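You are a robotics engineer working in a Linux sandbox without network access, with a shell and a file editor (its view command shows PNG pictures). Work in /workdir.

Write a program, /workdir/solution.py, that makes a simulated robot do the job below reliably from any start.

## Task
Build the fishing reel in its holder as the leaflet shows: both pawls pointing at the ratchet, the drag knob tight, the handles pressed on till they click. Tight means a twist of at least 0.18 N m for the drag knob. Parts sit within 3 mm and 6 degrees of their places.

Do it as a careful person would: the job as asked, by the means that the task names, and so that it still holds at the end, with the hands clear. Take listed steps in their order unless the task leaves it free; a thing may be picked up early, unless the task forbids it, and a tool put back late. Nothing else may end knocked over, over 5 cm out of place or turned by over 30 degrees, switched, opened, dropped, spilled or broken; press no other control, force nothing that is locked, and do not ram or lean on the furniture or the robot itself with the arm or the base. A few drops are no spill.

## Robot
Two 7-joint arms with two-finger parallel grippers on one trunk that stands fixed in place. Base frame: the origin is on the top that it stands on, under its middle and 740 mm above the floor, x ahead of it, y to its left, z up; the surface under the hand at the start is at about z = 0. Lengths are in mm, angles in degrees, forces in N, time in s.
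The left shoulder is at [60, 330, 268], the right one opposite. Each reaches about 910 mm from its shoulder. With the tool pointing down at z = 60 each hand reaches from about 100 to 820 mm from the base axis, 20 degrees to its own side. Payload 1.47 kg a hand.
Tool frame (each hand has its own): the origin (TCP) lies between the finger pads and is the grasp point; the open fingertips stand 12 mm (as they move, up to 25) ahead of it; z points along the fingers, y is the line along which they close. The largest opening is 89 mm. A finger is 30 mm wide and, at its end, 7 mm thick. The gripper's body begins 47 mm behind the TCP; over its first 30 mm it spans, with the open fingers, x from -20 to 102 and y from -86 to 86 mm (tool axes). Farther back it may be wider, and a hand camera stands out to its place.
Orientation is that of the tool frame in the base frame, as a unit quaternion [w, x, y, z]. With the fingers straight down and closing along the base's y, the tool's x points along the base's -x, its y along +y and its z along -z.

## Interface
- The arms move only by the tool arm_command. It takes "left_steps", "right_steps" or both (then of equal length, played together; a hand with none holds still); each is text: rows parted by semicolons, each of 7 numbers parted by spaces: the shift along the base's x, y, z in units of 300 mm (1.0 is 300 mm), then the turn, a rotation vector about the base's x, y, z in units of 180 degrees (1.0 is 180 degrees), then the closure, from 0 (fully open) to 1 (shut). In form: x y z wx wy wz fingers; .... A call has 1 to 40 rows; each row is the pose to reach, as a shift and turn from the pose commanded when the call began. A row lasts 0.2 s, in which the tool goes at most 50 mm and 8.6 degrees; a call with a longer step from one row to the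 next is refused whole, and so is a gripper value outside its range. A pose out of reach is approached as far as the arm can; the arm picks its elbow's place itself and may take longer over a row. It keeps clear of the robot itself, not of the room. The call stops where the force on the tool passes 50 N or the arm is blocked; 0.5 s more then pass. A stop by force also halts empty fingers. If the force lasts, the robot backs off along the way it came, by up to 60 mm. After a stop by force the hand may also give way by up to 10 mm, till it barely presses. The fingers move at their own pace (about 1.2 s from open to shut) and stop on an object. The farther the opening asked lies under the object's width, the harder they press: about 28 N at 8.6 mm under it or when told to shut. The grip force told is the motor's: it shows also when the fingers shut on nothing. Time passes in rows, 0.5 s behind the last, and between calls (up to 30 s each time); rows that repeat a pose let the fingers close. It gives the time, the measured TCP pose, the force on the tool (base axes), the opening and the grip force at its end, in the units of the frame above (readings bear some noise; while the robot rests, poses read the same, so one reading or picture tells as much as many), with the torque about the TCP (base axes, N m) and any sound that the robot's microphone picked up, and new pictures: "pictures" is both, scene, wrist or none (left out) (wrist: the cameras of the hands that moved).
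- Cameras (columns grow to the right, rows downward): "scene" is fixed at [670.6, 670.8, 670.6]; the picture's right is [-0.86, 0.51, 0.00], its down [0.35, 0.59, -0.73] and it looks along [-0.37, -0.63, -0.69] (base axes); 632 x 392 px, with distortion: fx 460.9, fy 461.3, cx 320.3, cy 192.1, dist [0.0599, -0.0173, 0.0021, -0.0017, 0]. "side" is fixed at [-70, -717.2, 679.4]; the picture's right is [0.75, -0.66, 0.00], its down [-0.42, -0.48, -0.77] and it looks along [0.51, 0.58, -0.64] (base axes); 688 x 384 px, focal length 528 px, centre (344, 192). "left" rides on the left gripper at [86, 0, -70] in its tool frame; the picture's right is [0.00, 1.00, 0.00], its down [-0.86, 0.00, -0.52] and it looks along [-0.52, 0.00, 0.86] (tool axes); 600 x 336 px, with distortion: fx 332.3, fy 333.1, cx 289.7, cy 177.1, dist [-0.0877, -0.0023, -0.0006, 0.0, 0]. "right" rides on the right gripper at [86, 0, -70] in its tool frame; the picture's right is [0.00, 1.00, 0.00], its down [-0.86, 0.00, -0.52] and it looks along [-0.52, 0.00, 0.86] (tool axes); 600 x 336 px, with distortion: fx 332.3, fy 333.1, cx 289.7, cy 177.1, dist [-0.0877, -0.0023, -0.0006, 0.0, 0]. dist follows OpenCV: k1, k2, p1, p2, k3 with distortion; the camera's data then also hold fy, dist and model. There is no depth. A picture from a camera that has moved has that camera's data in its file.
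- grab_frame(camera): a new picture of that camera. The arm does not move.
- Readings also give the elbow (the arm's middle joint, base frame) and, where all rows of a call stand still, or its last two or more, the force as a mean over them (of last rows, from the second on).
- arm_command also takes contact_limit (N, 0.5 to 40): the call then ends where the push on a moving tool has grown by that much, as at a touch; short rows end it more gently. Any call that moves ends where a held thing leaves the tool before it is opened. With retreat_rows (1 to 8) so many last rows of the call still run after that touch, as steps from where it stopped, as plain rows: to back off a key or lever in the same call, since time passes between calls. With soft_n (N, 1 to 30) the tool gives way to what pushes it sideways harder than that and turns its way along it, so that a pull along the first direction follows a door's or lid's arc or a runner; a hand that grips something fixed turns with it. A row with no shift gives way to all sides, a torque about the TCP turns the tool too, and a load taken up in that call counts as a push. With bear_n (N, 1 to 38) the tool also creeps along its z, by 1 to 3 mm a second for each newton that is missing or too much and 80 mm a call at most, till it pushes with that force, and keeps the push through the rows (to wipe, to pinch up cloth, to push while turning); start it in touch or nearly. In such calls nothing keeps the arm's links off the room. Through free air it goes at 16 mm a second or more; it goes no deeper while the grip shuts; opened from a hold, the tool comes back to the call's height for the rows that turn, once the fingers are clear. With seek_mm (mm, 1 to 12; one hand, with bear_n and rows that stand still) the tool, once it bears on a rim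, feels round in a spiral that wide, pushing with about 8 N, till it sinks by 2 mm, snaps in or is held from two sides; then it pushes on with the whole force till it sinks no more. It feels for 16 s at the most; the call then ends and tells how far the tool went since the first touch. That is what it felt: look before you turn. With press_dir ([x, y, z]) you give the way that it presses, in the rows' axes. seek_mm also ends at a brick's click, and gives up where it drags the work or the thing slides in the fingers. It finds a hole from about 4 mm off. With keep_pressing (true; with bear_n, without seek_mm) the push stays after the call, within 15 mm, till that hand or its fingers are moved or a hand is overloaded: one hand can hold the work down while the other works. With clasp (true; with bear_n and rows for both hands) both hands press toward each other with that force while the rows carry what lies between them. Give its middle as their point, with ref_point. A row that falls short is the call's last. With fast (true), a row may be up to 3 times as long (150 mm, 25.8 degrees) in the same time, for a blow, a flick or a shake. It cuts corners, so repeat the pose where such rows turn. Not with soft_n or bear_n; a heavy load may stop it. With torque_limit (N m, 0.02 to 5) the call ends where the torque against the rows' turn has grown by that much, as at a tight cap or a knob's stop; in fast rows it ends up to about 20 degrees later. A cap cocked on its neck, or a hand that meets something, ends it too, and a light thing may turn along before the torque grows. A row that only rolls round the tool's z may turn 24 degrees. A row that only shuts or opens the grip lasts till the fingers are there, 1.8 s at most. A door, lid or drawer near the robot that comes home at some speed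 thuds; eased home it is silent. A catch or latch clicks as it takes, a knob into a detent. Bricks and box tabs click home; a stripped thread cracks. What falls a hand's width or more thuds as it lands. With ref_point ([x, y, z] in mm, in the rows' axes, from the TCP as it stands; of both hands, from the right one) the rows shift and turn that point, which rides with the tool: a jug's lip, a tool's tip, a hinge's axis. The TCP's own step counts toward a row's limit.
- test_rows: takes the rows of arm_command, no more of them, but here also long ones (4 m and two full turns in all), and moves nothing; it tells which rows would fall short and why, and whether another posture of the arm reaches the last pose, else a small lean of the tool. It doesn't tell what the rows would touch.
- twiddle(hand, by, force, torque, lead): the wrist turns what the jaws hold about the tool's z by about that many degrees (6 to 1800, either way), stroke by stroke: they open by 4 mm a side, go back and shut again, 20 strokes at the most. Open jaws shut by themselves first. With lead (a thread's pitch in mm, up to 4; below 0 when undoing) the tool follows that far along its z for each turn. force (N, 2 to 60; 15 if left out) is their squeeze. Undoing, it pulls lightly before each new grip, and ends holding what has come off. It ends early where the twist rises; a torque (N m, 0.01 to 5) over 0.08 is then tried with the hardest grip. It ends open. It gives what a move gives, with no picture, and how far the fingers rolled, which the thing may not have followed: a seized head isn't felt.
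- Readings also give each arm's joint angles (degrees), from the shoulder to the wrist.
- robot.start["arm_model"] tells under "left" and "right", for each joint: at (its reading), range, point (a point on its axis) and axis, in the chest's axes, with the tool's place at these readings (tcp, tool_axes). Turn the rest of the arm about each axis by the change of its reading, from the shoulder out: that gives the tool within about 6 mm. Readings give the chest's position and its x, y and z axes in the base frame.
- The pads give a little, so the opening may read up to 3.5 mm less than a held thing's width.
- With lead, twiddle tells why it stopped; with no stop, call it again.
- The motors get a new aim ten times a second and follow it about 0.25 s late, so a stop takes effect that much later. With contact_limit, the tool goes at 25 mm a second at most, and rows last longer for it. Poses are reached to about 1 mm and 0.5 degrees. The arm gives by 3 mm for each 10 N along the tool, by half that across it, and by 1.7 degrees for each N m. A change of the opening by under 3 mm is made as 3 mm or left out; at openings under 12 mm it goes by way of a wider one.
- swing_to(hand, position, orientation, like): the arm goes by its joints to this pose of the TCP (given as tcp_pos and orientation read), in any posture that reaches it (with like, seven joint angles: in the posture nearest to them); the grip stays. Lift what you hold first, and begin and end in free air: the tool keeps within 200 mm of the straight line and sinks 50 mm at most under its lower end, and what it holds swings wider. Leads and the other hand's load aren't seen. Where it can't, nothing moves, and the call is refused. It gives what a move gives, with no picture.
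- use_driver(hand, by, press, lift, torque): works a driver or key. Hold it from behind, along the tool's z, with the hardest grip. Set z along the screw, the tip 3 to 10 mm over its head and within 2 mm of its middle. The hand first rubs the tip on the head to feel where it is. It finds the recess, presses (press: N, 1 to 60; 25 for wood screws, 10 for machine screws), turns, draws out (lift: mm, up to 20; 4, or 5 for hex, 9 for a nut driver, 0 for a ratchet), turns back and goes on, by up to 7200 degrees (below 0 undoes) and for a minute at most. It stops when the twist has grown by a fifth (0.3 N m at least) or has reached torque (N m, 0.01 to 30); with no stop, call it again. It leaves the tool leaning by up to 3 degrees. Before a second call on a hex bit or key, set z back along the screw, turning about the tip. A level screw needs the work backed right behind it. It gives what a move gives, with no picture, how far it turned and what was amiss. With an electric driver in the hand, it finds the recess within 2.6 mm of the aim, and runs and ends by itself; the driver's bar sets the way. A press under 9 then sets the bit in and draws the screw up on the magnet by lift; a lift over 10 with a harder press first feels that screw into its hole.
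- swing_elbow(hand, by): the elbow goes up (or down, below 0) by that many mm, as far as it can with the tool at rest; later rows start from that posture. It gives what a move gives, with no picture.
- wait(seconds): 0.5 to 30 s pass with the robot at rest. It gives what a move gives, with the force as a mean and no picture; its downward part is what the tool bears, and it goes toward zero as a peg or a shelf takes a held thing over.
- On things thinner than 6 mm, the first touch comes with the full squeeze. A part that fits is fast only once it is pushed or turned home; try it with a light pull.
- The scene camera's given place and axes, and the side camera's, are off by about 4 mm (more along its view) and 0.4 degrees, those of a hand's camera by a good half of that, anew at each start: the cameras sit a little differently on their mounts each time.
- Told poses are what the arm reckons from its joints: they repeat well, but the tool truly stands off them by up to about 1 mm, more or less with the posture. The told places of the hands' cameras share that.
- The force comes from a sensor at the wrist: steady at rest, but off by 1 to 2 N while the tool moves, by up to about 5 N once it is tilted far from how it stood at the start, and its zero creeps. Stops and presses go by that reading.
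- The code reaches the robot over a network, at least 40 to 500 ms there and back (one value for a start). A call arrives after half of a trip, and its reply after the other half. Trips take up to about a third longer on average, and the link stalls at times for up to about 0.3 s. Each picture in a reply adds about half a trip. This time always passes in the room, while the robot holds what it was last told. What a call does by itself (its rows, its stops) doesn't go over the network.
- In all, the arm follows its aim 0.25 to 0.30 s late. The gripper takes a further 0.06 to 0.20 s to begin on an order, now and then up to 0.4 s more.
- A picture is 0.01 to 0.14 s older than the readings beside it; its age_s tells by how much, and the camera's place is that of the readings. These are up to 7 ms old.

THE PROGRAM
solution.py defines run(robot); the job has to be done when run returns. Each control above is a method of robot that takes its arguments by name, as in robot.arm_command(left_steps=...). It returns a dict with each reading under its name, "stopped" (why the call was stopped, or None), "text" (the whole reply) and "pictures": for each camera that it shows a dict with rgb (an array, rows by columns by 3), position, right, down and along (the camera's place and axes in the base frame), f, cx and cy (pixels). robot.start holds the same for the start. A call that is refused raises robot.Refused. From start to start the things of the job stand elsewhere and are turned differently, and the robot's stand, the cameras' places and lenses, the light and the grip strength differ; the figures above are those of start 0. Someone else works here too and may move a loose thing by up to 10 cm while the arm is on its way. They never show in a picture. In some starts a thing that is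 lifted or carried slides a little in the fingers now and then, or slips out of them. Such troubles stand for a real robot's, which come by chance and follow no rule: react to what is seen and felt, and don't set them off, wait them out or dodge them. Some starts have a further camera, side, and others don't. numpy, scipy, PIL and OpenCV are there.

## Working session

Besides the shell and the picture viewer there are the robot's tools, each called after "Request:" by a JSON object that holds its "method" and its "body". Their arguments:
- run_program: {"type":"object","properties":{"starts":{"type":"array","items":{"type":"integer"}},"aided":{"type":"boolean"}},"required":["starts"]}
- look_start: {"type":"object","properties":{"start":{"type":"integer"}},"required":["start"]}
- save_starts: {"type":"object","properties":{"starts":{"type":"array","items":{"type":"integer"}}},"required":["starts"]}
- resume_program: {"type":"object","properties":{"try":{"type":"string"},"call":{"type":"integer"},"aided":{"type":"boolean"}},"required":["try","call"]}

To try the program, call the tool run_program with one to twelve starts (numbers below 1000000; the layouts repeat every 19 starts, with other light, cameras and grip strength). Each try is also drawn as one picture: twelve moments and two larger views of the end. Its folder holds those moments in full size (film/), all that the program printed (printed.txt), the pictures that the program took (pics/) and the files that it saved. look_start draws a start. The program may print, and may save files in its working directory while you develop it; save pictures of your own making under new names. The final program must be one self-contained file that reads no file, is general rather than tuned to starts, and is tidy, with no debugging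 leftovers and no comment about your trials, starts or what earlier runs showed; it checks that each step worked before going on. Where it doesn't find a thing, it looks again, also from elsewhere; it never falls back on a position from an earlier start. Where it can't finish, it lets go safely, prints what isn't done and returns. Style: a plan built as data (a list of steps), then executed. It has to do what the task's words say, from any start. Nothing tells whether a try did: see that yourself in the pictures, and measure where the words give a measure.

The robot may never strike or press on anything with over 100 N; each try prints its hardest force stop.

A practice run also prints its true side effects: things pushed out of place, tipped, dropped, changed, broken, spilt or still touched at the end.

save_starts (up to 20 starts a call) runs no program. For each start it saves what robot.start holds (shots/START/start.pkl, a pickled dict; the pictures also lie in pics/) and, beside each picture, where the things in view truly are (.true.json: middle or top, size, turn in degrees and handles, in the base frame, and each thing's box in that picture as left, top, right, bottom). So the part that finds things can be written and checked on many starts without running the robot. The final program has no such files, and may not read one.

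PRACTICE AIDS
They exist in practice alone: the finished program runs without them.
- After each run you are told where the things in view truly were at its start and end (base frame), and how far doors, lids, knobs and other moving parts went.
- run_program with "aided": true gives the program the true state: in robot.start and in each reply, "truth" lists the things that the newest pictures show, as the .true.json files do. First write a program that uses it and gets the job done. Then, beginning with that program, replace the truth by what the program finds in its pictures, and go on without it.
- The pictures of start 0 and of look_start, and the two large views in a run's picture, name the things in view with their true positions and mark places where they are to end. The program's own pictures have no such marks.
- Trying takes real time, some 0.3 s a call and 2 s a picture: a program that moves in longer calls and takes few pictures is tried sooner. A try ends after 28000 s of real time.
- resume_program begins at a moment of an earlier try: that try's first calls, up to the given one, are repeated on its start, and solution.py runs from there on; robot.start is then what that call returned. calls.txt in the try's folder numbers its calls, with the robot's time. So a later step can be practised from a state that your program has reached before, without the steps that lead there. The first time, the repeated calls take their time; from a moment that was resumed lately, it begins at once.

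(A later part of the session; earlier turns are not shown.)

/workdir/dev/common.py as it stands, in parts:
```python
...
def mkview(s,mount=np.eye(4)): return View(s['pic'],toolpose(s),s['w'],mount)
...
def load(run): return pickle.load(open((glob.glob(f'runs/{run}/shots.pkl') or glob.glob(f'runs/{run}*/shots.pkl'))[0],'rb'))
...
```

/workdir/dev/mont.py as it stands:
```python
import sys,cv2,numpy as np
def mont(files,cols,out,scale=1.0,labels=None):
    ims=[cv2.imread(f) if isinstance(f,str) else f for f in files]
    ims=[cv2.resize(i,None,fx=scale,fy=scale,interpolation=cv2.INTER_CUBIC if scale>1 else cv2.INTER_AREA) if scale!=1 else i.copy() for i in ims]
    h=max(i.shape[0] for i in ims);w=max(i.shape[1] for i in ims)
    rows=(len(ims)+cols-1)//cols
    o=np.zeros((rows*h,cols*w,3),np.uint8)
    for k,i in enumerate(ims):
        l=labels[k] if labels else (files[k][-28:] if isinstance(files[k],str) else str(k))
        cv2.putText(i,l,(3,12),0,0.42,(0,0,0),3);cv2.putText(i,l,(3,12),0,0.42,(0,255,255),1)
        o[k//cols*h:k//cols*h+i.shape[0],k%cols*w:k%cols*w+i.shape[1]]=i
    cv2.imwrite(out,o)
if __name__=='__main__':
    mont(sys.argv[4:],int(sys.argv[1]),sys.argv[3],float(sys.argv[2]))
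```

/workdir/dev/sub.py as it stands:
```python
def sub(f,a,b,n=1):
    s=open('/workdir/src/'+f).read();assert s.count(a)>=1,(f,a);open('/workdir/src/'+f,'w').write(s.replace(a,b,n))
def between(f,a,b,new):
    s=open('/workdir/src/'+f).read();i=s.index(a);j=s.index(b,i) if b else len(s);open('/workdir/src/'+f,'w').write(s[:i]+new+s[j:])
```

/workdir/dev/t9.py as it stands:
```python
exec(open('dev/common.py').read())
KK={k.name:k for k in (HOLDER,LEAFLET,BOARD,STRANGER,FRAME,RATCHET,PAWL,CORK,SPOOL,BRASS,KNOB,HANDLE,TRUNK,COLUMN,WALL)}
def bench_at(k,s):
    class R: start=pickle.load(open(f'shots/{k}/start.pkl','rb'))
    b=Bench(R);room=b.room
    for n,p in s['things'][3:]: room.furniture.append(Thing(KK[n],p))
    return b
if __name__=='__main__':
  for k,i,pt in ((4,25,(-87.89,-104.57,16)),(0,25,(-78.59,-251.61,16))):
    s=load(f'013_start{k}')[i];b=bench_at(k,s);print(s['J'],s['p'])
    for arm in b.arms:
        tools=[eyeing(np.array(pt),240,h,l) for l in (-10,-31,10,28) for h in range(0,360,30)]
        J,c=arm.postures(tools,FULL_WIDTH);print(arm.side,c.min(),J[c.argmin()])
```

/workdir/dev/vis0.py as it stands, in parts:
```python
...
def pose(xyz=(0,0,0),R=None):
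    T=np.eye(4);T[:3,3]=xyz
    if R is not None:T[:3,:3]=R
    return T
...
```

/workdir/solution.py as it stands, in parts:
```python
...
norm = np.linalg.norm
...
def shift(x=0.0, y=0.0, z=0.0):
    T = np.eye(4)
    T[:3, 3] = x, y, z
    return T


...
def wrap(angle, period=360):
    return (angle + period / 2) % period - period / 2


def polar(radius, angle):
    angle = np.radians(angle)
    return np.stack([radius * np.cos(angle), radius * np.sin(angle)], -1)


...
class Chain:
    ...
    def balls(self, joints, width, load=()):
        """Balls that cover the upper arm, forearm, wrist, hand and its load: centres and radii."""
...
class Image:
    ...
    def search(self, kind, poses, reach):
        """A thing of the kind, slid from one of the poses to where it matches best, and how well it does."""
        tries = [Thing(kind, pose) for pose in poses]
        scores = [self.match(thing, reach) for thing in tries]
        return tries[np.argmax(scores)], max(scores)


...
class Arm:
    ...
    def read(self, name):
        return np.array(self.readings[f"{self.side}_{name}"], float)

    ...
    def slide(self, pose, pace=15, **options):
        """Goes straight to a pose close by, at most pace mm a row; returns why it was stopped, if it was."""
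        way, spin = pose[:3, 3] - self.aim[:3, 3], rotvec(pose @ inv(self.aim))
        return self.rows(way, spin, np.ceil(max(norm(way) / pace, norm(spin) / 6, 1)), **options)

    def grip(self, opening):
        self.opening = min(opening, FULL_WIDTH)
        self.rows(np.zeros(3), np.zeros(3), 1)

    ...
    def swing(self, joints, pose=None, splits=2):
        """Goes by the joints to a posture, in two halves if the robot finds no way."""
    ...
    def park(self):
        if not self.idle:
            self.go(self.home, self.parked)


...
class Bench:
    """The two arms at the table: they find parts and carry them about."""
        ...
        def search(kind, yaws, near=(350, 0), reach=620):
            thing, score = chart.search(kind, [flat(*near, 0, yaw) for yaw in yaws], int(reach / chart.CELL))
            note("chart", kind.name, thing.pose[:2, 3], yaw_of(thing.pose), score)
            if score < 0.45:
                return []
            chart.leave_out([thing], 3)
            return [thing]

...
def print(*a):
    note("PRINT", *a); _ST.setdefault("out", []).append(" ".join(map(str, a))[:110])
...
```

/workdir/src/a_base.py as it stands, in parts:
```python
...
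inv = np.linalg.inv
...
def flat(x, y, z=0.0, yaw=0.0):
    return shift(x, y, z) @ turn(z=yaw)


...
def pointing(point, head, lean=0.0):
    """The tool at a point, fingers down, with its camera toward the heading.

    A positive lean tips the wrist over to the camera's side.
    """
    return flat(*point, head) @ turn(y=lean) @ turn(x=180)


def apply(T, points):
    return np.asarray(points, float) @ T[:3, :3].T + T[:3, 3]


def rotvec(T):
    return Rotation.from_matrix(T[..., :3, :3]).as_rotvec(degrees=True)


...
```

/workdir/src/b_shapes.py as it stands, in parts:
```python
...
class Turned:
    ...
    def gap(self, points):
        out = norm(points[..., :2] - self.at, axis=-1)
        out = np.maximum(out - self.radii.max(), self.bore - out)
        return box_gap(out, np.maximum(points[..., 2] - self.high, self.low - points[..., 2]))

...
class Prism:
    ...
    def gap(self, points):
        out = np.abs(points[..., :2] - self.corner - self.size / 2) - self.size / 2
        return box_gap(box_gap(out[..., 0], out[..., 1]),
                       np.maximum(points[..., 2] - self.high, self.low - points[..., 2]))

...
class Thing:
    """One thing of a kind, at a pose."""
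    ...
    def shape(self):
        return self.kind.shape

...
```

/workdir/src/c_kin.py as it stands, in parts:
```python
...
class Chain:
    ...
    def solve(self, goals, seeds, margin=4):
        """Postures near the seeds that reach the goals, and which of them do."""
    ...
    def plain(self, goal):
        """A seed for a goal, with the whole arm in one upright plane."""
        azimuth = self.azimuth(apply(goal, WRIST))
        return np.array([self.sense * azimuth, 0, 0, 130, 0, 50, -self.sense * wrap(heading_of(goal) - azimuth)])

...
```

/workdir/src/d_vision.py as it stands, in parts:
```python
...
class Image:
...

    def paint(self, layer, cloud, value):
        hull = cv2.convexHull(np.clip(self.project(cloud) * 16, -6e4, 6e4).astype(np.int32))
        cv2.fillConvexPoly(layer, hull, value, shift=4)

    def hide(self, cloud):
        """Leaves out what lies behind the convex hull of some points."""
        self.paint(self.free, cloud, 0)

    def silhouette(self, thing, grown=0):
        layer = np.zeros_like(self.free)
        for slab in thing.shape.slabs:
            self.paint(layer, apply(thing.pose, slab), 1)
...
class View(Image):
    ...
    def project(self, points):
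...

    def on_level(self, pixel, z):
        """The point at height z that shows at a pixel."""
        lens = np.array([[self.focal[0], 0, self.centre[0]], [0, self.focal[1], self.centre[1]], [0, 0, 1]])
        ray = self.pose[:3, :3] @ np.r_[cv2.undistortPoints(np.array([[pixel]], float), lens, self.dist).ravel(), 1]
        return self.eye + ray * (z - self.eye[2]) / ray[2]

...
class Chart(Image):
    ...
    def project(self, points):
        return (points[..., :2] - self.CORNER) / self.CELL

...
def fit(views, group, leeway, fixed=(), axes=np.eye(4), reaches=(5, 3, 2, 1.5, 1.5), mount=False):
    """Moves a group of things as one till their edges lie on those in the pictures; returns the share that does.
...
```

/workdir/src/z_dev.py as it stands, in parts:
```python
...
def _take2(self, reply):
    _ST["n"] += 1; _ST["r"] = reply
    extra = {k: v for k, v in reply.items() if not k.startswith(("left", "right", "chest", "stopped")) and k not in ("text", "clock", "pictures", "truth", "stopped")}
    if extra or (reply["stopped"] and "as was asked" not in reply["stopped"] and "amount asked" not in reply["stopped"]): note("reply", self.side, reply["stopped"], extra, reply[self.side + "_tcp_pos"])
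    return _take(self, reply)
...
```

```bash
cd /workdir; cat > dev/why.sh <<'E'
#!/bin/bash
# why.sh run before [max]
grep -v "chart \|specks\| reel holder\| frame \[" runs/$1/log.txt | grep -B${2:-4} -m${3:-2} "PRINT" | cut -c1-${4:-200}
E
chmod +x dev/why.sh; for k in 0 4 8 15; do echo "== $k"; dev/why.sh 016_start$k 2 2 330; done; grep -v '^ *$' runs/016_start0/calls.txt | tail -4 | cut -c1-300
```

```text
== 0
 296.4 #58 c196 pick look spool[214.71 -216.26 -0.00 y133.0 t0.0] 0.53
 301.4 #58 c199 gripped 24.1 0.31 [0.  0.1 0.6]
 303.4 #58 c200 PRINT put the spool on the frame: the hand was held back
 303.4 #58 c200 STEP put the spool on the frame 1
 304.2 #58 c201 PRINT put the spool on the frame: the hand was held back
== 4
  88.0 #20 c60 recognise [257.5 142.5  36.4] [[frame[259.83 138.78 0.00 y-39.1 t0.0] 0.64]] 0.80
  94.7 #21 c63 pick look frame[257.05 137.78 0.00 y-45.5 t0.0] 0.04
  94.7 #21 c63 PRINT put the frame on the holder: the frame is no longer where it was
--
 275.0 #52 c168 refused right [-67.3 -43.9  -1.4 136.6  -1.   87.3 -68. ] [74.02 36.31 -0.29 81.51  0.19 62.18  7.36] it found no way there; nothing moved
 278.2 #52 c169 refused right [  0.4  -3.9   1.9 109.2  -0.2  74.8 -30.4] [74.02 36.31 -0.29 81.51  0.19 62.18  7.36] it found no way there; nothing moved
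 284.0 #52 c172 PRINT put the pawl on the frame: the hand was held back
== 8
 327.8 #54 c174 check pawl[326.69 -133.02 19.37 y90.4 t0.0] 0.82 [ 0.06 -0.31 -0.13] -0.39
 327.8 #54 c174 STEP put the pawl on the frame 0
 335.4 #54 c177 PRINT put the pawl on the frame: the hand was held back
 335.4 #54 c177 STEP put the pawl on the frame 1
 339.1 #54 c180 PRINT put the pawl on the frame: the hand was held back
== 15
 332.8 #59 c208 lowered spool 0 [0 0] -0.55 51 [ 0.  -0.6 -1.4] [0.19 0.12]
 339.0 #60 c213 check spool[375.06 -150.47 37.04 y84.1 t0.0] 0.90 [ 0.04  0.02 -0.57] -5.72
 339.0 #60 c213 PRINT put the spool on the frame: the spool does not sit as it should
--
 578.6 #81 c343 knob 0.77 [-0.03 -0.31 61.18]
 578.6 #81 c343 STEP put the handle on the spool 0
 593.6 #81 c347 PRINT put the handle on the spool: the hand was held back
201 304.2 s arm_command
202 305.0 s arm_command
203 305.8 s arm_command
204 306.6 s arm_command
```

```bash
cd /workdir; cat src/[a-f]_*.py > solution.py; cat >> solution.py <<'E'

def note(*a): pass
def run(robot):
    s=robot.start
    print(s['text'][:900]); print([k for k in s if 'left' not in k and 'right' not in k])
    r=robot.test_rows(right_steps="0 0 0.03 0 0 0 1; 0 0 0.1 0 0 0 1; 0 0 0.3 0 0 0 1")
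    print(r['text'][:700])
E
python3 - <<'E'
exec(open('dev/common.py').read())
for k,i in ((0,58),(4,52),(8,54),(15,81)):
    S=load(f'016_start{k}')
    for s in S[i:i+2]: print(k,s['side'],s['p'],s['J'])
E
```

```text
0 left [214.7, -216.4, 91.9] [73.9, 27.5, 0.2, 103.3, 0.2, 49.2, 116.8]
4 left [222.4, 288.3, 165.3] [4.9, -64.7, -2.3, 171.7, 6.9, 77.5, -117.8]
8 right [302.0, -100.2, 164.3] [43.5, -28.3, 4.4, 157.1, -9.6, 43.2, 53.4]
15 right [352.1, -150.3, 164.7] [31.8, -27.4, 3.1, 156.9, -8.2, 40.8, 40.5]
```

Request:
{"method": "resume_program", "body": {"try": "016_start0", "call": 200}}

```text
start 0: the program ran to its end; ended at 303 s after 1 calls; force stops 0; side effects: reel spool is still touched; picture: runs/017_start0/film.png
truly, at the start (base frame, mm): reel frame middle [275.0, 171.0, 37.0], turned 59.0 degrees; brass ratchet middle [462.0, 346.0, 7.0], turned -123.0 degrees; steel pawl middle [369.0, 306.0, 6.0], turned 28.0 degrees; steel pawl middle [421.0, 236.0, 6.0], turned -69.0 degrees; cork washer middle [497.0, 206.0, 23.0], turned -63.0 degrees; reel spool middle [215.0, -217.0, 19.0], turned -46.0 degrees; brass washer middle [528.0, 143.0, 22.0], turned -63.0 degrees; drag knob middle [420.0, -219.0, 8.0], turned -32.0 degrees; reel handle middle [271.0, -356.0, 8.0], turned -37.0 degrees; reel handle middle [519.0, -404.0, 8.0], turned -73.0 degrees; fishing reel leaflet middle [667.0, -141.0, 133.0], turned -91.0 degrees; peg board middle [512.0, 174.0, 12.0], turned -63.0 degrees
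truly, at the end (base frame, mm): reel frame middle [361.0, -50.0, 53.0], turned -90.0 degrees; brass ratchet middle [375.0, -50.0, 27.0], turned -171.0 degrees; steel pawl middle [375.0, -21.0, 26.0], turned -89.0 degrees; steel pawl middle [375.0, -78.0, 26.0], turned 90.0 degrees; cork washer middle [375.0, -50.0, 36.0], turned -105.0 degrees; reel spool middle [215.0, -217.0, 109.0], turned -46.0 degrees; brass washer middle [528.0, 143.0, 22.0], turned -63.0 degrees; drag knob middle [420.0, -219.0, 8.0], turned -32.0 degrees; reel handle middle [271.0, -356.0, 8.0], turned -37.0 degrees; reel handle middle [519.0, -404.0, 8.0], turned -73.0 degrees
clock: 303.4
left_tcp_pos: [215.1, -216.2, 142.0]
left_orientation: [0.0, 0.931, 0.365, -0.002]
left_ft_force: [0.0, -0.1, -1.7]
left_wrist_torque: [0.03, 0.0, 0.01]
left_width: 24.1
left_grip_force: 28.1
left_joint angles: [73.6, 23.4, 0.5, 100.6, 0.0, 56.1, 116.9]
left_elbow: [106.0, 172.1, 516.1]
left hand out of reach, approached as far as the arm can: row 7 (row 7: the arm would meet the other arm; short by 6.0 mm and 0.0 degrees)
right_tcp_pos: [149.5, -569.9, 330.0]
right_orientation: [0.001, 1.0, 0.0, 0.001]
right_ft_force: [0.8, -0.4, -0.1]
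right_wrist_torque: [0.04, 0.11, -0.01]
right_width: 88.8
right_grip_force: 0.0
right_joint angles: [-67.2, -44.1, -1.6, 136.7, -1.0, 87.3, -68.3]
right_elbow: [-6.0, -177.0, 514.9]
left joints allow a turn about the tool's z of: [0.0, 0.0]
chest position: [-0.1, 0.0, 267.9]
chest axes: [[1.0, 0.0, 0.0], [0.0, 1.0, 0.0], [0.0, 0.0, 1.0]]
['stopped', 'text', 'clock', 'chest position', 'chest axes', 'pictures', 'arm_model']
every row is in reach
```

```bash
cd /workdir; cat > dev/t14.py <<'E'
exec(open('dev/t9.py').read().split("if __name__")[0])
b=bench_at(17,dict(things=[]));L,R=b.arms
print(R.chain.low,R.chain.high,R.chain.sense,L.chain.sense)
for r in (400,300,230,190,160,130,100):
  for z in (10,135):
    T=pointing((60+r,-330,z),0);o=[]
    for flip in (0,1):
        s=R.chain.plain(T)
        if flip: s[4]=180;s[5]=-40;s[6]+=180-360*(s[6]>0)
        J,ok=R.chain.solve(T[None],s[None]);o.append('%s %s gap %.0f'%(J[0].round(),ok[0],R.gap(J,30)[0]))
    print(r,z,*o)
E
python3 dev/t14.py
```

```text
[-175. -116. -175.   -3. -175.  -95. -175.] [175. 118. 175. 181. 175. 178. 175.] 1.0 -1.0
400 10 [  0.  13.  -0. 144.  -0.  23.   0.] True gap 35 [  -6.   34.    9.  109.  171.  -38. -171.] True gap 35
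400 135 [  0.  -5.  -0. 140.  -0.  46.   0.] True gap 160 [ -15.   22.   19.  105.  171.  -54. -171.] True gap 160
300 10 [  0.  -1.  -0. 164.  -0.  17.   0.] True gap 35 [ -10.   20.   12.  133.  171.  -28. -170.] True gap 35
300 135 [  0. -26.  -0. 158.  -0.  48.   0.] True gap 105 [ -58.    8.   62.  129.  171.  -48. -170.] True gap 160
230 10 [  0. -13.  -0. 177.  -0.  16.   0.] True gap 28 [ -16.   11.   19.  148.  170.  -22. -168.] True gap 35
230 135 [  0. -46.  -0. 170.  -0.  56.   0.] True gap 50 [  40.  -11.  -35.  143.  171.  -46. -168.] True gap 111
190 10 [-51. -57.  84. 177.  81.  58. -47.] False gap -27 [ -28.    6.   31.  156.  170.  -19. -167.] True gap 35
190 135 [  0. -60.  -0. 176.  -0.  65.   0.] True gap 29 [  27.  -18.  -21.  151.  171.  -47. -167.] True gap 71
160 10 [-51. -92.  94. 177.  90.  96. -49.] False gap -68 [  98.   -3.  -93.  162.  169.  -18. -165.] False gap 36
160 135 [ -4. -68.   4. 177.   4.  73.  -3.] False gap 23 [  22.  -25.  -16.  156.  171.  -48. -166.] True gap 41
130 10 [ -50. -106.   97.  177.   90.  113.  -49.] False gap -60 [  40.   -4.  -36.  167.  171.  -17. -167.] True gap 11
130 135 [ -54. -112.   44.  177.   45.  114.  -52.] True gap -49 [  21.  -32.  -13.  162.  171.  -50. -165.] True gap 11
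100 10 [ -53. -112.   92.  177.   78.  121.  -59.] False gap -57 [  22.   -9.  -16.  173.  171.  -16. -165.] True gap -19
100 135 [ -53. -112.   39.  177.   37.  117.  -52.] False gap -34 [  21.  -40.  -11.  167.  171.  -53. -162.] True gap -19
```

```bash
cd /workdir; cat src/[a-f]_*.py > solution.py; cat >> solution.py <<'E'

import re
def note(*a): pass
def run(robot):
    b=Bench(robot);L,R=b.arms;f=open('log.txt','w')
    for a in b.arms: a.slide(shift(z=max(350 - a.aim[2, 3], 0)) @ a.aim, 40)
    L.park();R.grip(30)
    def sol(T,flip,sgn=1):
        s=R.chain.plain(T)
        if flip: s+=[20*sgn,0,-15*sgn,10,170*sgn,-90,0];s[6]=wrap(s[6]+180)
        J,ok=R.chain.solve(T[None],s[None]);return J[0],ok[0]
    def sw(J,T=None):
        try: R.swing(np.array(J,float),T,0);return True
        except Trouble as e: return False
    def gaps(J):
        c,r=R.chain.balls(J[None],30);return ' '.join('%s %.0f/%.0f'%(n,(t.gap(c)-r)[0,5:15].min(),(t.gap(c)-r)[0,15:].min()) for n,t in zip(('trunk','L','R'),b.room.body))
    def probe(tag,T,J,d):
        for dz in (0,-125):
            rows=[(0,0,dz/3*k) for k in (1,2,3)]+[(*(np.array(d)*5*k),dz) for k in range(1,38)]
            t=robot.test_rows(right_steps='; '.join('%f %f %f 0 0 0 0.66'%tuple(np.array(r)/300) for r in rows))['text']
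            m=re.search(r'row (\d+)',t);n=int(m.group(1)) if m else 41
            P=shift(*rows[max(n-2,0)])@T;Jb=R.chain.solve(P[None],J[None])[0][0]
            f.write('%s dz%d at %s r=%.0f %s | %s\n'%(tag,dz,P[:3,3].round(),norm(P[:2,3]-(60,-330)),gaps(Jb),(re.search(r'\(row \d+: ([^;]*)',t) or re.search('(.{0,100})',t)).group(1)));f.flush()
    for az,head,lean in ((0,0,0),(0,90,0),(0,150,0),(60,60,0),(60,-30,0),(60,60,25),(-40,-40,0)):
        d=polar(1,az);T=pointing((*(np.array([60,-330])+230*d),135),head,lean);J,ok=sol(T,1)
        sw([az,-10,0,125,0,80,0]);s=sw(J,T)
        f.write('swing %s %s %s -> %s\n'%((az,head,lean),J.round(),s,R.read('joint angles').round()))
        if not s: continue
        probe('own',T,J,-d);o=[]
        for r in (190,170,155,140,125,110):
            T2=pointing((*(np.array([60,-330])+r*d),135),head,lean);J2=R.chain.solve(T2[None],J[None])[0][0];o.append('%d:%d'%(r,sw(J2,T2)))
        f.write('  swings '+' '.join(o)+'\n');sw(J,T)
    for x,y,head,d in ((260,0,0,(-1,0)),(260,-100,0,(-1,0)),(260,0,90,(-1,0)),(260,130,0,(-1,0)),(300,250,0,(-1,0)),(300,330,0,(-1,0))):
        T=pointing((x,y,135),head);J,ok=sol(T,0);sw([20,-10,0,125,0,80,0]);s=sw(J,T)
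        if s: probe('plain %d %d %d'%(x,y,head),T,J,d)
E
```

```text
(no output)
```

Request:
{"method": "run_program", "body": {"starts": [17], "aided": true}}

```text
start 17: the program ran to its end; ended at 145 s after 105 calls; force stops 0; side effects: none; picture: runs/018_start17/film.png
truly, at the start (base frame, mm): reel frame middle [209.0, 182.0, 37.0], turned -75.0 degrees; brass ratchet middle [344.0, 376.0, 7.0], turned 153.0 degrees; steel pawl middle [308.0, 299.0, 6.0], turned -96.0 degrees; steel pawl middle [502.0, 219.0, 6.0], turned -42.0 degrees; cork washer middle [404.0, 162.0, 23.0], turned -75.0 degrees; reel spool middle [380.0, -226.0, 19.0], turned -147.0 degrees; brass washer middle [422.0, 94.0, 22.0], turned -75.0 degrees; drag knob middle [509.0, -142.0, 8.0], turned -158.0 degrees; reel handle middle [374.0, -373.0, 8.0], turned -121.0 degrees; reel handle middle [548.0, -315.0, 8.0], turned -72.0 degrees; fishing reel leaflet middle [659.0, -54.0, 133.0], turned -89.0 degrees; peg board middle [413.0, 128.0, 12.0], turned -75.0 degrees
truly, at the end (base frame, mm): reel frame middle [275.0, 176.0, 37.0], turned -75.0 degrees; brass ratchet middle [344.0, 376.0, 7.0], turned 153.0 degrees; steel pawl middle [308.0, 299.0, 6.0], turned -96.0 degrees; steel pawl middle [502.0, 219.0, 6.0], turned -42.0 degrees; cork washer middle [404.0, 162.0, 23.0], turned -75.0 degrees; reel spool middle [380.0, -226.0, 19.0], turned -147.0 degrees; brass washer middle [422.0, 94.0, 22.0], turned -75.0 degrees; drag knob middle [509.0, -142.0, 8.0], turned -158.0 degrees; reel handle middle [374.0, -373.0, 8.0], turned -121.0 degrees; reel handle middle [548.0, -315.0, 8.0], turned -72.0 degrees; peg board middle [413.0, 128.0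, 12.0], turned -75.0 degrees; fishing bobber middle [715.0, 450.0, 15.0], turned -90.0 degrees
```

```bash
cd /workdir; cut -c1-170 runs/018_start17/log.txt
```

```text
swing (0, 0, 0) [  40.  -11.  -36.  143.  171.  -46. -168.] True -> [  45.  -12.  -39.  144.  169.  -46. -166.]
own dz0 at [ 190. -330.  135.] r=130 trunk 292/275 L 558/558 R 30/11 | the arm would meet the robot's body
own dz-125 at [ 195. -330.   10.] r=135 trunk 282/269 L 570/550 R 35/16 | the arm would meet the robot's body
  swings 190:1 170:1 155:1 140:1 125:0 110:0
swing (0, 90, 0) [ 40. -11. -35. 143. 171. -46. 102.] True -> [ 36. -11. -31. 143. 172. -46. 100.]
own dz0 at [ 195. -330.  135.] r=135 trunk 293/239 L 560/502 R 35/20 | the arm would meet the robot's body
own dz-125 at [ 210. -330.   10.] r=150 trunk 289/229 L 574/499 R 48/34 | the arm would meet the robot's body
  swings 190:1 170:1 155:1 140:1 125:0 110:0
swing (0, 150, 0) [ 40. -11. -35. 143. 171. -46.  42.] True -> [ 39. -11. -34. 143. 171. -46.  41.]
own dz0 at [ 210. -330.  135.] r=150 trunk 298/243 L 566/537 R 50/3 | the arm would meet the robot's body
own dz-125 at [ 225. -330.   10.] r=165 trunk 297/230 L 577/532 R 60/14 | the arm would meet the robot's body
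  swings 190:1 170:1 155:1 140:0 125:0 110:0
swing (60, 60, 0) [107. -12. -51. 145. 171. -45. 171.] True -> [ 57. -46.   3. 170.   3.  56.  -2.]
own dz0 at [ 128. -213.  135.] r=135 trunk 197/180 L 435/417 R 33/18 | the arm would meet the robot's body
own dz-125 at [ 150. -174.   10.] r=180 trunk 167/136 L 398/377 R 75/59 | the arm would meet the robot's body
  swings 190:1 170:1 155:1 140:1 125:0 110:0
swing (60, -30, 0) [100. -11. -35. 143. 171. -46. -78.] True -> [ 98. -11. -33. 143. 171. -46. -79.]
own dz0 at [ 123. -222.  135.] r=125 trunk 113/159 L 380/449 R 25/10 | the arm would meet the robot's body
own dz-125 at [ 130. -209.   10.] r=140 trunk 122/127 L 371/429 R 40/25 | the arm would meet the robot's body
  swings 190:1 170:1 155:1 140:1 125:0 110:0
swing (60, 60, 25) [ 24.  17.  34. 126. 171. -65. 171.] True -> [ 57. -18.   3. 150.   1.  73.  -1.]
own dz0 at [ 105. -252.  135.] r=90 trunk 192/169 L 396/432 R 57/5 | the arm would meet the robot's body
own dz-125 at [ 100. -261.   10.] r=80 trunk 161/154 L 381/416 R 53/-2 | the arm would meet the robot's body
  swings 190:1 170:1 155:1 140:1 125:1 110:1
swing (-40, -40, 0) [   0.  -11.  -36.  143.  171.  -46. -168.] True -> [   5.  -12.  -39.  144.  169.  -46. -166.]
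own dz0 at [ 156. -410.  135.] r=125 trunk 265/336 L 636/640 R 25/6 | the arm would meet the robot's body
own dz-125 at [ 160. -414.   10.] r=130 trunk 340/324 L 650/637 R 30/11 | the arm would meet the robot's body
  swings 190:1 170:1 155:1 140:1 125:0 110:0
plain 260 0 0 dz0 at [ 75.   0. 135.] r=330 trunk 1/-18 L 230/215 R 127/215 | every row is in reach
plain 260 0 0 dz-125 at [90.  0. 10.] r=331 trunk 16/-35 L 231/211 R 119/211 | the arm would meet the robot's body
plain 260 -100 0 dz0 at [  75. -100.  135.] r=230 trunk 46/35 L 330/315 R 52/116 | every row is in reach
plain 260 -100 0 dz-125 at [  75. -100.   10.] r=230 trunk 41/14 L 330/308 R 31/115 | every row is in reach
plain 260 0 90 dz0 at [ 75.   0. 135.] r=330 trunk 1/-14 L 230/156 R 127/211 | every row is in reach
plain 260 0 90 dz-125 at [110.   0.  10.] r=334 trunk 31/-11 L 234/161 R 121/215 | the arm would meet the robot's body
plain 260 130 0 dz0 at [125. 130. 135.] r=465 trunk 30/90 L 110/98 R 214/350 | the arm would meet the other arm
plain 260 130 0 dz-125 at [ 75. 130.  10.] r=460 trunk -3/37 L 100/86 R 207/337 | every row is in reach
plain 300 250 0 dz0 at [235. 250. 135.] r=606 trunk 77/246 L 92/79 R 243/493 | the arm would meet the other arm
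plain 300 250 0 dz-125 at [215. 250.  10.] r=600 trunk 67/219 L 74/62 R 245/478 | the arm would meet the other arm
plain 300 330 0 dz0 at [245. 330. 135.] r=685 trunk 70/308 L 85/66 R 229/572 | the arm would meet the other arm
plain 300 330 0 dz-125 at [230. 330.  10.] r=682 trunk 64/290 L 64/51 R 238/559 | the arm would meet the other arm
```

```bash
cd /workdir; f(){ grep -v "specks\| reel holder\| frame \[" runs/016_start$1/log.txt | awk "\$1>$2 && \$1<$3" | cut -c1-${4:-170}; echo; }; f 9 85 200; f 10 85 330; f 15 315 340
```

```text
  85.6 #17 c56 reply left None {'head pan, tilt': [-0.7, 62.7]} [208.00 -38.30 151.70]
  86.8 #18 c58 reply left None {'head pan, tilt': [-0.7, 62.7]} [208.50 -38.20 151.40]
  88.7 #18 c59 reply left None {'head pan, tilt': [-0.7, 62.7]} [288.80 -38.50 151.90]
  90.8 #18 c60 reply left None {'head pan, tilt': [-0.7, 62.7]} [306.50 -56.30 163.00]
  90.8 #19 c61 calibrated left 5 0.78 holder[274.65 -50.25 0.14 y0.1 t0.0] [271.40 -150.10 235.90 y180.0 t148.8] [269.47 -143.42 227.94 y179.9 t148.8]
  90.8 #19 c61 STEP put the frame on the holder 0
  92.8 #19 c62 reply left None {'head pan, tilt': [-0.7, 62.7]} [306.40 -56.00 162.70]
  94.4 #19 c63 reply left None {'head pan, tilt': [-0.7, 62.7]} [248.30 34.10 326.50]
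  96.5 #19 c64 reply left None {'head pan, tilt': [-0.7, 62.7]} [425.10 343.00 186.60]
  96.5 #20 c65 recognise [437.5 342.5  36.4] [[frame[431.65 336.50 0.00 y-36.1 t0.0] 0.53]] 0.85
 100.8 #20 c66 reply left None {'head pan, tilt': [-0.7, 62.7]} [425.10 342.50 186.80]
 103.7 #20 c67 reply left None {'head pan, tilt': [-0.7, 62.7]} [432.10 336.80 134.70]
 103.7 #21 c68 pick look frame[430.58 337.76 0.00 y-37.3 t0.0] 0.04
 103.7 #21 c68 PRINT put the frame on the holder: the frame is no longer where it was
 103.7 #21 c68 STEP put the frame on the holder 1
 106.0 #21 c69 reply left None {'head pan, tilt': [-0.7, 62.7]} [431.90 336.80 134.60]
 108.2 #21 c70 reply left None {'head pan, tilt': [-0.7, 62.7]} [467.90 318.40 330.40]
 111.0 #22 c72 reply left None {'head pan, tilt': [-0.7, 62.7]} [358.30 448.00 330.30]
 114.0 #23 c74 reply left None {'head pan, tilt': [-0.7, 62.7]} [328.50 347.80 330.10]
 116.5 #24 c76 reply left None {'head pan, tilt': [-0.7, 62.7]} [228.20 137.80 329.50]
 120.0 #25 c78 reply left None {'head pan, tilt': [-0.7, 62.7]} [348.70 58.10 330.30]
 121.2 #26 c80 reply right None {'head pan, tilt': [-0.7, 62.7]} [150.10 -570.30 330.30]
 124.3 #26 c81 reply left None {'head pan, tilt': [-0.7, 62.7]} [149.60 570.20 330.20]
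 127.2 #26 c82 reply right None {'head pan, tilt': [-0.7, 62.7]} [468.60 -318.40 329.60]
 129.9 #27 c84 reply right None {'head pan, tilt': [-0.7, 62.7]} [357.80 -448.40 330.20]
 133.0 #28 c86 reply right None {'head pan, tilt': [-0.7, 62.7]} [328.20 -347.70 329.50]
 135.5 #29 c88 reply right None {'head pan, tilt': [-0.7, 62.7]} [228.10 -138.10 329.50]
 139.0 #30 c90 reply right None {'head pan, tilt': [-0.7, 62.7]} [348.50 -58.20 329.90]
 139.0 #31 c91 chart spool [ 247.5 -280. ] 0.00 0.83
 139.0 #31 c91 chart peg board [325.  152.5] 120.00 0.85
 140.8 #31 c92 reply left None {'head pan, tilt': [-0.7, 62.7]} [150.10 570.10 330.10]
 143.8 #31 c93 reply right None {'head pan, tilt': [-0.7, 62.7]} [149.80 -569.70 329.70]
 146.9 #31 c94 reply left None {'head pan, tilt': [-0.7, 62.7]} [500.40 320.60 186.50]
 146.9 #32 c95 recognise [512.5 320.   36.4] [] 0.00
 149.0 #32 c96 reply left None {'head pan, tilt': [-0.7, 62.7]} [500.40 320.50 186.40]
 150.5 #32 c97 reply left None {'head pan, tilt': [-0.7, 62.7]} [464.90 284.30 330.20]
 153.6 #33 c99 reply left None {'head pan, tilt': [-0.7, 62.7]} [355.40 414.70 329.90]
 156.7 #34 c101 reply left None {'head pan, tilt': [-0.7, 62.7]} [325.60 314.20 330.40]
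 159.1 #35 c103 reply left None {'head pan, tilt': [-0.7, 62.7]} [225.10 104.50 329.90]
 162.5 #36 c105 reply left None {'head pan, tilt': [-0.7, 62.7]} [345.80 24.60 329.70]
 163.8 #37 c107 reply right None {'head pan, tilt': [-0.7, 62.7]} [150.20 -569.80 329.80]
 166.9 #37 c108 reply left None {'head pan, tilt': [-0.7, 62.7]} [149.20 570.30 330.10]
 169.3 #37 c109 reply right None {'head pan, tilt': [-0.7, 62.7]} [465.00 -284.20 329.40]
 172.4 #38 c111 reply right None {'head pan, tilt': [-0.7, 62.7]} [355.20 -414.60 329.50]
 175.5 #39 c113 reply right None {'head pan, tilt': [-0.7, 62.7]} [325.40 -314.50 329.60]
 177.9 #40 c115 reply right None {'head pan, tilt': [-0.7, 62.7]} [224.50 -104.50 330.10]
 181.3 #41 c117 reply right None {'head pan, tilt': [-0.7, 62.7]} [345.40 -24.90 330.10]
 181.3 #42 c118 chart spool [ 247.5 -282.5] 0.00 0.82
 181.3 #42 c118 chart peg board [325.  152.5] 120.00 0.87
 183.1 #42 c119 reply left None {'head pan, tilt': [-0.7, 62.7]} [150.00 570.20 330.00]
 186.1 #42 c120 reply right None {'head pan, tilt': [-0.7, 62.7]} [149.50 -569.80 329.70]
 189.2 #42 c121 reply left None {'head pan, tilt': [-0.7, 62.7]} [500.20 326.10 186.30]
 189.2 #43 c122 recognise [512.5 325.   36.4] [] 0.00
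 189.2 #43 c122 PRINT put the frame on the holder: no frame is to be seen
 189.2 #43 c122 STEP put the frame on the holder 2
 191.2 #43 c123 reply left None {'head pan, tilt': [-0.7, 62.7]} [500.30 324.80 186.20]
 192.8 #43 c124 reply left None {'head pan, tilt': [-0.7, 62.7]} [455.70 294.10 330.50]
 195.8 #44 c126 reply left None {'head pan, tilt': [-0.7, 62.7]} [345.30 424.50 330.40]
 198.9 #45 c128 reply left None {'head pan, tilt': [-0.7, 62.7]} [315.40 324.50 330.20]

  94.1 #19 c57 calibrated left 5 0.75 holder[374.74 -49.79 0.06 y0.1 t0.0] [377.30 -149.60 236.10 y-179.9 t149.0] [377.63 -146.98 235.76 y-179.7 t149.1]
  94.1 #19 c57 STEP put the frame on the holder 0
  98.9 #20 c60 recognise [322.5 165.   36.4] [[frame[320.37 163.50 0.00 y57.7 t0.0] 0.61]] 0.84
 106.9 #21 c63 pick look frame[321.07 164.84 0.00 y55.0 t0.0] 0.06
 106.9 #21 c63 PRINT put the frame on the holder: the frame is no longer where it was
 106.9 #21 c63 STEP put the frame on the holder 1
 146.0 #31 c86 chart spool [262.5 207.5] 0.00 0.71
 146.0 #31 c86 chart peg board [465. 165.] 90.00 0.87
 150.9 #32 c89 recognise [ 580.  -350.    36.4] [] 0.18
 150.9 #32 c89 recognise [ 434.86 -277.86   16.  ] [] 0.00
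 189.5 #42 c112 chart spool [ 580. -350.] 0.00 0.79
 189.5 #42 c112 chart peg board [462.5 165. ] 90.00 0.82
 196.4 #43 c115 recognise [262.5 207.5  36.4] [[frame[263.22 206.05 0.00 y57.7 t0.0] 0.68]] 0.83
 202.5 #44 c118 pick look frame[263.24 206.28 0.00 y57.6 t0.0] 0.79
 205.3 #45 c120 pick look frame[263.09 206.35 0.00 y57.7 t0.0] 0.74
 211.5 #45 c123 gripped 9.9 0.29 [ 0.2 -0.5  0.3]
 214.0 #46 c125 load frame[262.00 206.30 110.28 y57.5 t0.1] 0.71 [-0.56 -0.4   0.32]
 218.2 #47 c127 load frame[374.67 -50.05 110.04 y-89.3 t0.3] 0.43 [ 0.47 -0.17  0.04]
 223.0 #48 c129 load frame[373.86 -49.97 29.77 y-89.8 t0.3] 0.40 [0.4  0.35 0.07]
 227.9 #48 c131 lowered frame 0 [0 0] 3.61 8 [-0.2 -0.1 -2. ] [0.26 0.04]
 230.9 #48 c133 lowered frame 1 [0. 0.] 1.91 8 [ 0.1 -0.2 -1.6] [0.41 0.22]
 234.0 #48 c135 lowered frame 2 [0.5 0. ] 1.91 8 [ 0.8 -0.5 -1.5] [0.11 0.32]
 237.2 #48 c137 lowered frame 3 [-0.5  0. ] 2.32 8 [ 2.2 -1.7 -1.3] [-0.35  0.44]
 240.7 #48 c139 lowered frame 4 [0.  0.5] 2.21 8 [ 2.5 -1.1 -1. ] [-0.07  0.13]
 244.1 #48 c141 lowered frame 5 [-0.  -0.5] 2.51 8 [ 2.4 -0.8 -0.8] [-0.61 -0.19]
 247.4 #48 c143 lowered frame 6 [1. 0.] 1.51 8 [ 0.3  0.2 -2. ] [ 1.   -0.27]
 250.9 #48 c145 lowered frame 7 [0.71 0.71] 1.81 8 [ 0.6 -0.2 -1.7] [ 1.02 -0.24]
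 254.4 #48 c147 lowered frame 8 [0. 1.] 2.61 8 [ 2.2 -0.8 -0.7] [ 0.48 -0.33]
 258.1 #48 c149 lowered frame 9 [-0.71  0.71] 2.11 8 [ 2.8 -1.2 -0.7] [ 0.74 -0.33]
 261.8 #48 c151 lowered frame 10 [-1.  0.] 2.22 8 [ 3.5 -1.6 -1.3] [-0.1  -0.09]
 265.5 #48 c153 lowered frame 11 [-0.71 -0.71] 2.51 8 [ 2.  -2.2 -0.8] [-0.55 -0.45]
 269.1 #48 c155 lowered frame 12 [-0. -1.] 2.42 8 [ 1.8 -2.4 -0.9] [-0.39 -0.25]
 272.7 #48 c157 lowered frame 13 [ 0.71 -0.71] 1.71 8 [-0.5 -1.4 -0.9] [-0.68  0.77]
 272.7 #48 c157 PRINT put the frame on the holder: the frame does not go on
 272.7 #48 c157 STEP put the frame on the holder 2
 277.2 #49 c160 load frame[539.46 440.32 109.97 y2.0 t0.4] 0.43 [-0.14  0.42 -0.  ]
 285.0 #49 c162 set down frame[539.51 440.03 3.27 y0.1 t0.3] 0.86
 291.9 #50 c167 recognise [539.68 440.13  39.67] [] 0.00

 315.3 #56 c198 gripped 23.2 0.40 [ 0.  -0.7  0.2]
 317.7 #57 c200 load spool[266.24 -496.33 109.81 y40.2 t0.1] 0.80 [-0.21  0.32  0.79]
 320.3 #58 c202 load spool[374.70 -150.00 109.80 y87.8 t0.1] 0.54 [-0.42  0.01  0.31]
 322.0 #59 c204 load spool[374.85 -150.18 94.34 y88.1 t0.2] 0.56 [-0.17 -0.16  0.26]
 332.8 #59 c208 lowered spool 0 [0 0] -0.55 51 [ 0.  -0.6 -1.4] [0.19 0.12]
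 339.0 #60 c213 check spool[375.06 -150.47 37.04 y84.1 t0.0] 0.90 [ 0.04  0.02 -0.57] -5.72
 339.0 #60 c213 PRINT put the spool on the frame: the spool does not sit as it should
 339.0 #60 c213 STEP put the spool on the frame 1
```

```bash
cd /workdir; python3 - <<'E'
exec(open('dev/sub.py').read())
sub('z_dev.py','"chest", "stopped")','"chest", "stopped", "head")')
sub('d_vision.py','''        hull = cv2.convexHull(np.clip(self.project(cloud) * 16, -6e4, 6e4).astype(np.int32))
        cv2.fillConvexPoly(layer, hull, value, shift=4)
''','''        cv2.fillConvexPoly(layer, cv2.convexHull((self.project(cloud) * 16).astype(np.int32)), value, shift=4)
''')
sub('d_vision.py','''    def on_level(self, pixel, z):
        """The point at height''','''    def paint(self, layer, cloud, value):
        """Paints the part of a cloud's hull that lies in front of the camera."""
        depth = (cloud - self.eye) @ self.pose[:3, 2] - 20
        front = depth > 0
        share = depth[front, None, None] / (depth[front, None, None] - depth[~front, None])
        cuts = cloud[front, None] + share * (cloud[~front] - cloud[front, None])
        if front.any():
            super().paint(layer, np.vstack([cloud[front], cuts.reshape(-1, 3)]), value)

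    def on_level(self, pixel, z):
        """The point at height''')
E
cat > dev/t15.py <<'E'
exec(open('dev/t9.py').read().split("if __name__")[0])
import re
for run in sorted(glob.glob('runs/016_start*')):
    S=pickle.load(open(run+'/shots.pkl','rb'));log=open(run+'/log.txt').read();prev=None;o=[]
    for i,sh in re.findall(r'#(\d+) c\d+ load .*?\] (\d\.\d+)',log):
        s=S[int(i)];v=mkview(s,s['mount']);reel=[Thing(KK[n],p.copy()) for n,p in s['reel']];P0=s['load'][1];kd=KK[s['load'][0]]
        if P0[2,3]<100: continue
        ld=Thing(kd,P0.copy());a=fit([v],[ld],(2,0.3,2,1,4,5*bool(kd.period)),reel,v.tool,(9,7,5,3,2,1.5,1.5))
        d=(inv(v.tool)@ld.pose@inv(inv(v.tool)@P0));m=apply(inv(v.tool),ld.middle)-apply(inv(v.tool),apply(P0,kd.shape.middle))
        if abs(a-float(sh))>.08 or np.abs(m).max()>1.2 or np.abs(rotvec(d)).max()>2: print(run[-7:],i,kd.name,sh,'->%.2f'%a,m.round(1),rotvec(d).round(1))
E
python3 dev/t15.py; grep -v "specks\| reel holder\| frame \[\|chart" runs/016_start14/log.txt | grep -B7 -A8 -m1 PRINT | cut -c1-250
```

```text
_start0 24 frame 0.22 ->0.64 [-0.3  1.4 -0.2] [-0.2 -0.1 -0.6]
_start0 33 ratchet 0.63 ->0.63 [-0.1 -0.2  0.2] [-0.2  0.5  2.3]
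_start0 45 pawl 0.70 ->0.88 [-1.7 -0.4  1.9] [-0.1 -0.2 -0. ]
_start0 52 cork washer 0.75 ->0.84 [-1.1 -0.1  1.5] [-0.2 -0.7 -0. ]
_start0 53 cork washer 0.71 ->0.78 [-1.   0.5  1.3] [ 0.  -0.4  0. ]
start10 47 frame 0.43 ->0.73 [-0.7 -0.1  1.9] [ 0.1  2.8 -0.8]
start10 49 frame 0.43 ->0.75 [-1.1  0.4  1.3] [-0.1  3.  -2.1]
start13 39 ratchet 0.50 ->0.47 [0.6 0.5 0.1] [ 0.   0.2 -6.7]
start13 40 ratchet 0.53 ->0.56 [0.3 0.2 0.4] [0.7 0.5 5.2]
start13 50 pawl 0.73 ->0.89 [-0.8  0.6  1.2] [0.2 0.  0.1]
start13 63 cork washer 0.71 ->0.89 [-0.7  1.   1.4] [ 0.2 -0.1  0. ]
start13 70 spool 0.71 ->0.83 [-0.9  0.5  1.5] [-0.1  0.3  0.1]
start13 77 brass washer 0.76 ->0.93 [-1.5  0.5  1.9] [-0.  -0.6 -0. ]
start13 95 handle 0.68 ->0.83 [-1.4  0.3  1.4] [-0.   1.3  0. ]
start13 96 handle 0.63 ->0.77 [-1.8 -0.1  1.1] [-0.1  1.5  0. ]
start15 31 ratchet 0.67 ->0.68 [ 0.4 -0.2  0.5] [-0.3  0.4  4.4]
start15 32 ratchet 0.64 ->0.63 [-0.2  0.3 -0.4] [0.1 0.6 3.6]
start15 37 pawl 0.75 ->0.89 [-0.8 -0.2  1.8] [-0.1 -0.3  0.1]
start15 38 pawl 0.74 ->0.83 [-1.1 -0.2  1.4] [ 0.1 -0.1 -0.1]
start15 44 pawl 0.64 ->0.74 [-2.   0.2  1.2] [-0.1  0.1  0.7]
start15 50 cork washer 0.61 ->0.78 [-1.2 -0.1  1.7] [ 0.1 -0.2  0. ]
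start15 51 cork washer 0.65 ->0.79 [-1.2  0.8  1.1] [ 0.2  0.1 -0. ]
start15 58 spool 0.54 ->0.57 [-0.5  0.   0.4] [0.2 0.  2.6]
start15 70 brass washer 0.77 ->0.86 [-1.2  0.   1.1] [0.  0.2 0. ]
start15 77 drag knob 0.84 ->0.94 [-0.7  0.1  1.1] [ 0.  -0.1  0.2]
_start4 42 ratchet 0.65 ->0.67 [0.1 0.1 0.5] [0.2 0.4 2.2]
_start4 49 pawl 0.82 ->0.85 [-1.2  0.1  0.4] [-0.   0.3  0.1]
_start8 34 frame 0.71 ->0.86 [-0.2  0.1  1.6] [ 0.2 -0.1  0. ]
_start8 45 ratchet 0.53 ->0.60 [-0.6  0.2  1.4] [0.1 0.5 0.2]
_start8 51 pawl 0.64 ->0.70 [-1.2 -0.1  1.4] [-0.1 -0.1 -0.8]
_start8 52 pawl 0.66 ->0.71 [-0.7  0.   1.2] [-0.   0.1 -0.3]
 165.4 #29 c98 recognise [ 259.92 -319.75   16.  ] [[handle[259.10 -305.74 7.73 y-80.2 t88.0] 0.60] [handle[262.53 -330.74 7.73 y95.5 t88.0] 0.39]] 0.78
 174.8 #30 c103 recognise [314.26 356.26  16.  ] [[ratchet[314.45 358.00 0.00 y2.6 t0.0] 0.44] [drag knob[314.34 355.90 -0.00 y-1.1 t0.0] 0.39] [cork washer[314.69 360.87 0.00 y0.0 t0.0] 0.25]] 0.87
 180.0 #31 c106 pick look ratchet[314.38 357.87 0.00 y1.5 t0.0] 0.53
 183.9 #32 c108 pick look ratchet[314.76 358.14 -0.00 y2.5 t0.0] 0.57
 189.8 #32 c111 gripped 21.3 0.30 [0.  0.1 0.3]
 192.2 #33 c113 load ratchet[314.65 358.19 109.93 y3.3 t0.0] 0.60 [ 0.1  -0.13  0.07]
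 194.4 #33 c114 reply left stopped (left hand): the held thing left the tool; the commanded pose is now the measured one {'heard': 'thud'} [372.80 203.10 157.70]
 194.4 #33 c114 PRINT put the ratchet on the frame: the ratchet slipped out of the fingers
 194.4 #33 c114 STEP put the ratchet on the frame 1
 200.5 #34 c118 recognise [ 404.94 -366.53   16.  ] [[handle[408.29 -353.35 7.73 y-106.4 t88.0] 0.61] [handle[400.79 -377.99 7.73 y73.3 t88.0] 0.43]] 0.78
 207.9 #35 c122 recognise [555.35 284.2   16.  ] [[pawl[557.32 286.09 0.00 y-174.2 t0.0] 0.74] [handle[555.52 287.61 0.00 y0.0 t0.0] 0.23]] 0.85
 213.8 #36 c125 recognise [672.3  500.68  16.  ] [[cork washer[666.81 501.40 0.00 y0.0 t0.0] 0.32] [drag knob[664.50 499.78 0.00 y18.5 t0.0] 0.31] [ratchet[663.94 499.12 0.00 y7.7 t0.0] 0.13]] 0.88
 254.2 #47 c151 recognise [ 402.93 -175.     16.  ] [[drag knob[400.57 -172.86 0.00 y-0.3 t0.0] 0.62] [cork washer[398.23 -175.21 -0.00 y0.0 t0.0] 0.24] [ratchet[399.36 -173.93 0.00 y6.5 t0.0] 0.18]] 0.81
 258.8 #48 c154 recognise [340.4 233.5  16. ] [[drag knob[339.78 232.43 0.00 y14.3 t0.0] 0.32] [ratchet[338.84 230.53 0.00 y-0.1 t0.0] 0.23] [cork washer[337.81 227.53 0.00 y0.0 t0.0] 0.20]] 0.89
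 264.5 #49 c158 recognise [237.26 302.88  16.  ] [[pawl[236.72 304.96 0.00 y-55.6 t0.0] 0.70]] 0.87
 272.9 #50 c163 recognise [ 260.92 -319.57   16.  ] [[handle[259.16 -305.75 7.73 y-80.6 t88.0] 0.59] [handle[262.34 -330.84 7.73 y94.7 t88.0] 0.38]] 0.78
```

```bash
cd /workdir; cat > dev/t16.py <<'E'
exec(open('dev/t9.py').read().split("if __name__")[0])
import re
out={}
for run in sorted(glob.glob('runs/01[46]_start*')):
    S=pickle.load(open(run+'/shots.pkl','rb'));log=open(run+'/log.txt').read()
    for i,tag,name,x,y,z,yaw,tl,sh in re.findall(r'#(\d+) c\d+ (pick look|load|check|recognise .*?\] \[\[|reel) ?([a-z ]+)\[(\S+) (\S+) (\S+) y(\S+) t(\S+)\] (\d\.\d+)',log):
        if name not in ('spool','brass washer','cork washer','drag knob','holder','pawl') or float(sh)<.55 or tag=='check': continue
        s=S[int(i)];v=mkview(s,s['mount']);reel=[Thing(KK[n],p.copy()) for n,p in s['reel']]
        th=Thing(KK[name],flat(float(x),float(y),0 if name=='holder' else float(z),float(yaw)))
        if name=='holder':
            if s['load']: continue
            reel=reel[1:]
        if tag=='load':
            if float(z)<100: continue
        m0=th.middle;a=fit([v],[th],(5,5,5,0,0,3*bool(th.kind.period)),reel,reaches=(4,3,2,1.5,1.5,1.5))
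        d0=norm(m0-v.eye);out.setdefault((name,int(round(d0/40)*40)),[]).append(norm(th.middle-v.eye)-d0)
for k in sorted(out): print(k,len(out[k]),'%.2f +- %.2f'%(np.median(out[k]),np.std(out[k])))
E
python3 dev/t16.py
```

```text
('brass washer', 120) 6 1.35 +- 0.44
('brass washer', 160) 4 1.12 +- 0.75
('brass washer', 200) 4 0.03 +- 0.44
('cork washer', 120) 8 1.30 +- 0.22
('cork washer', 160) 5 1.33 +- 0.34
('cork washer', 200) 4 1.73 +- 0.42
('drag knob', 120) 6 0.85 +- 0.33
('drag knob', 160) 4 0.35 +- 0.32
('drag knob', 200) 4 0.54 +- 0.36
('drag knob', 240) 16 0.24 +- 0.39
('holder', 240) 54 0.15 +- 0.23
('pawl', 120) 40 2.01 +- 0.65
('pawl', 160) 23 0.25 +- 0.49
('pawl', 200) 24 0.15 +- 0.74
('pawl', 240) 37 -0.24 +- 0.98
('pawl', 280) 3 -0.58 +- 0.39
('pawl', 320) 1 -0.87 +- 0.00
('spool', 120) 7 0.07 +- 0.20
('spool', 160) 6 1.00 +- 0.63
('spool', 200) 6 1.25 +- 0.32
('spool', 240) 6 0.64 +- 0.23
```

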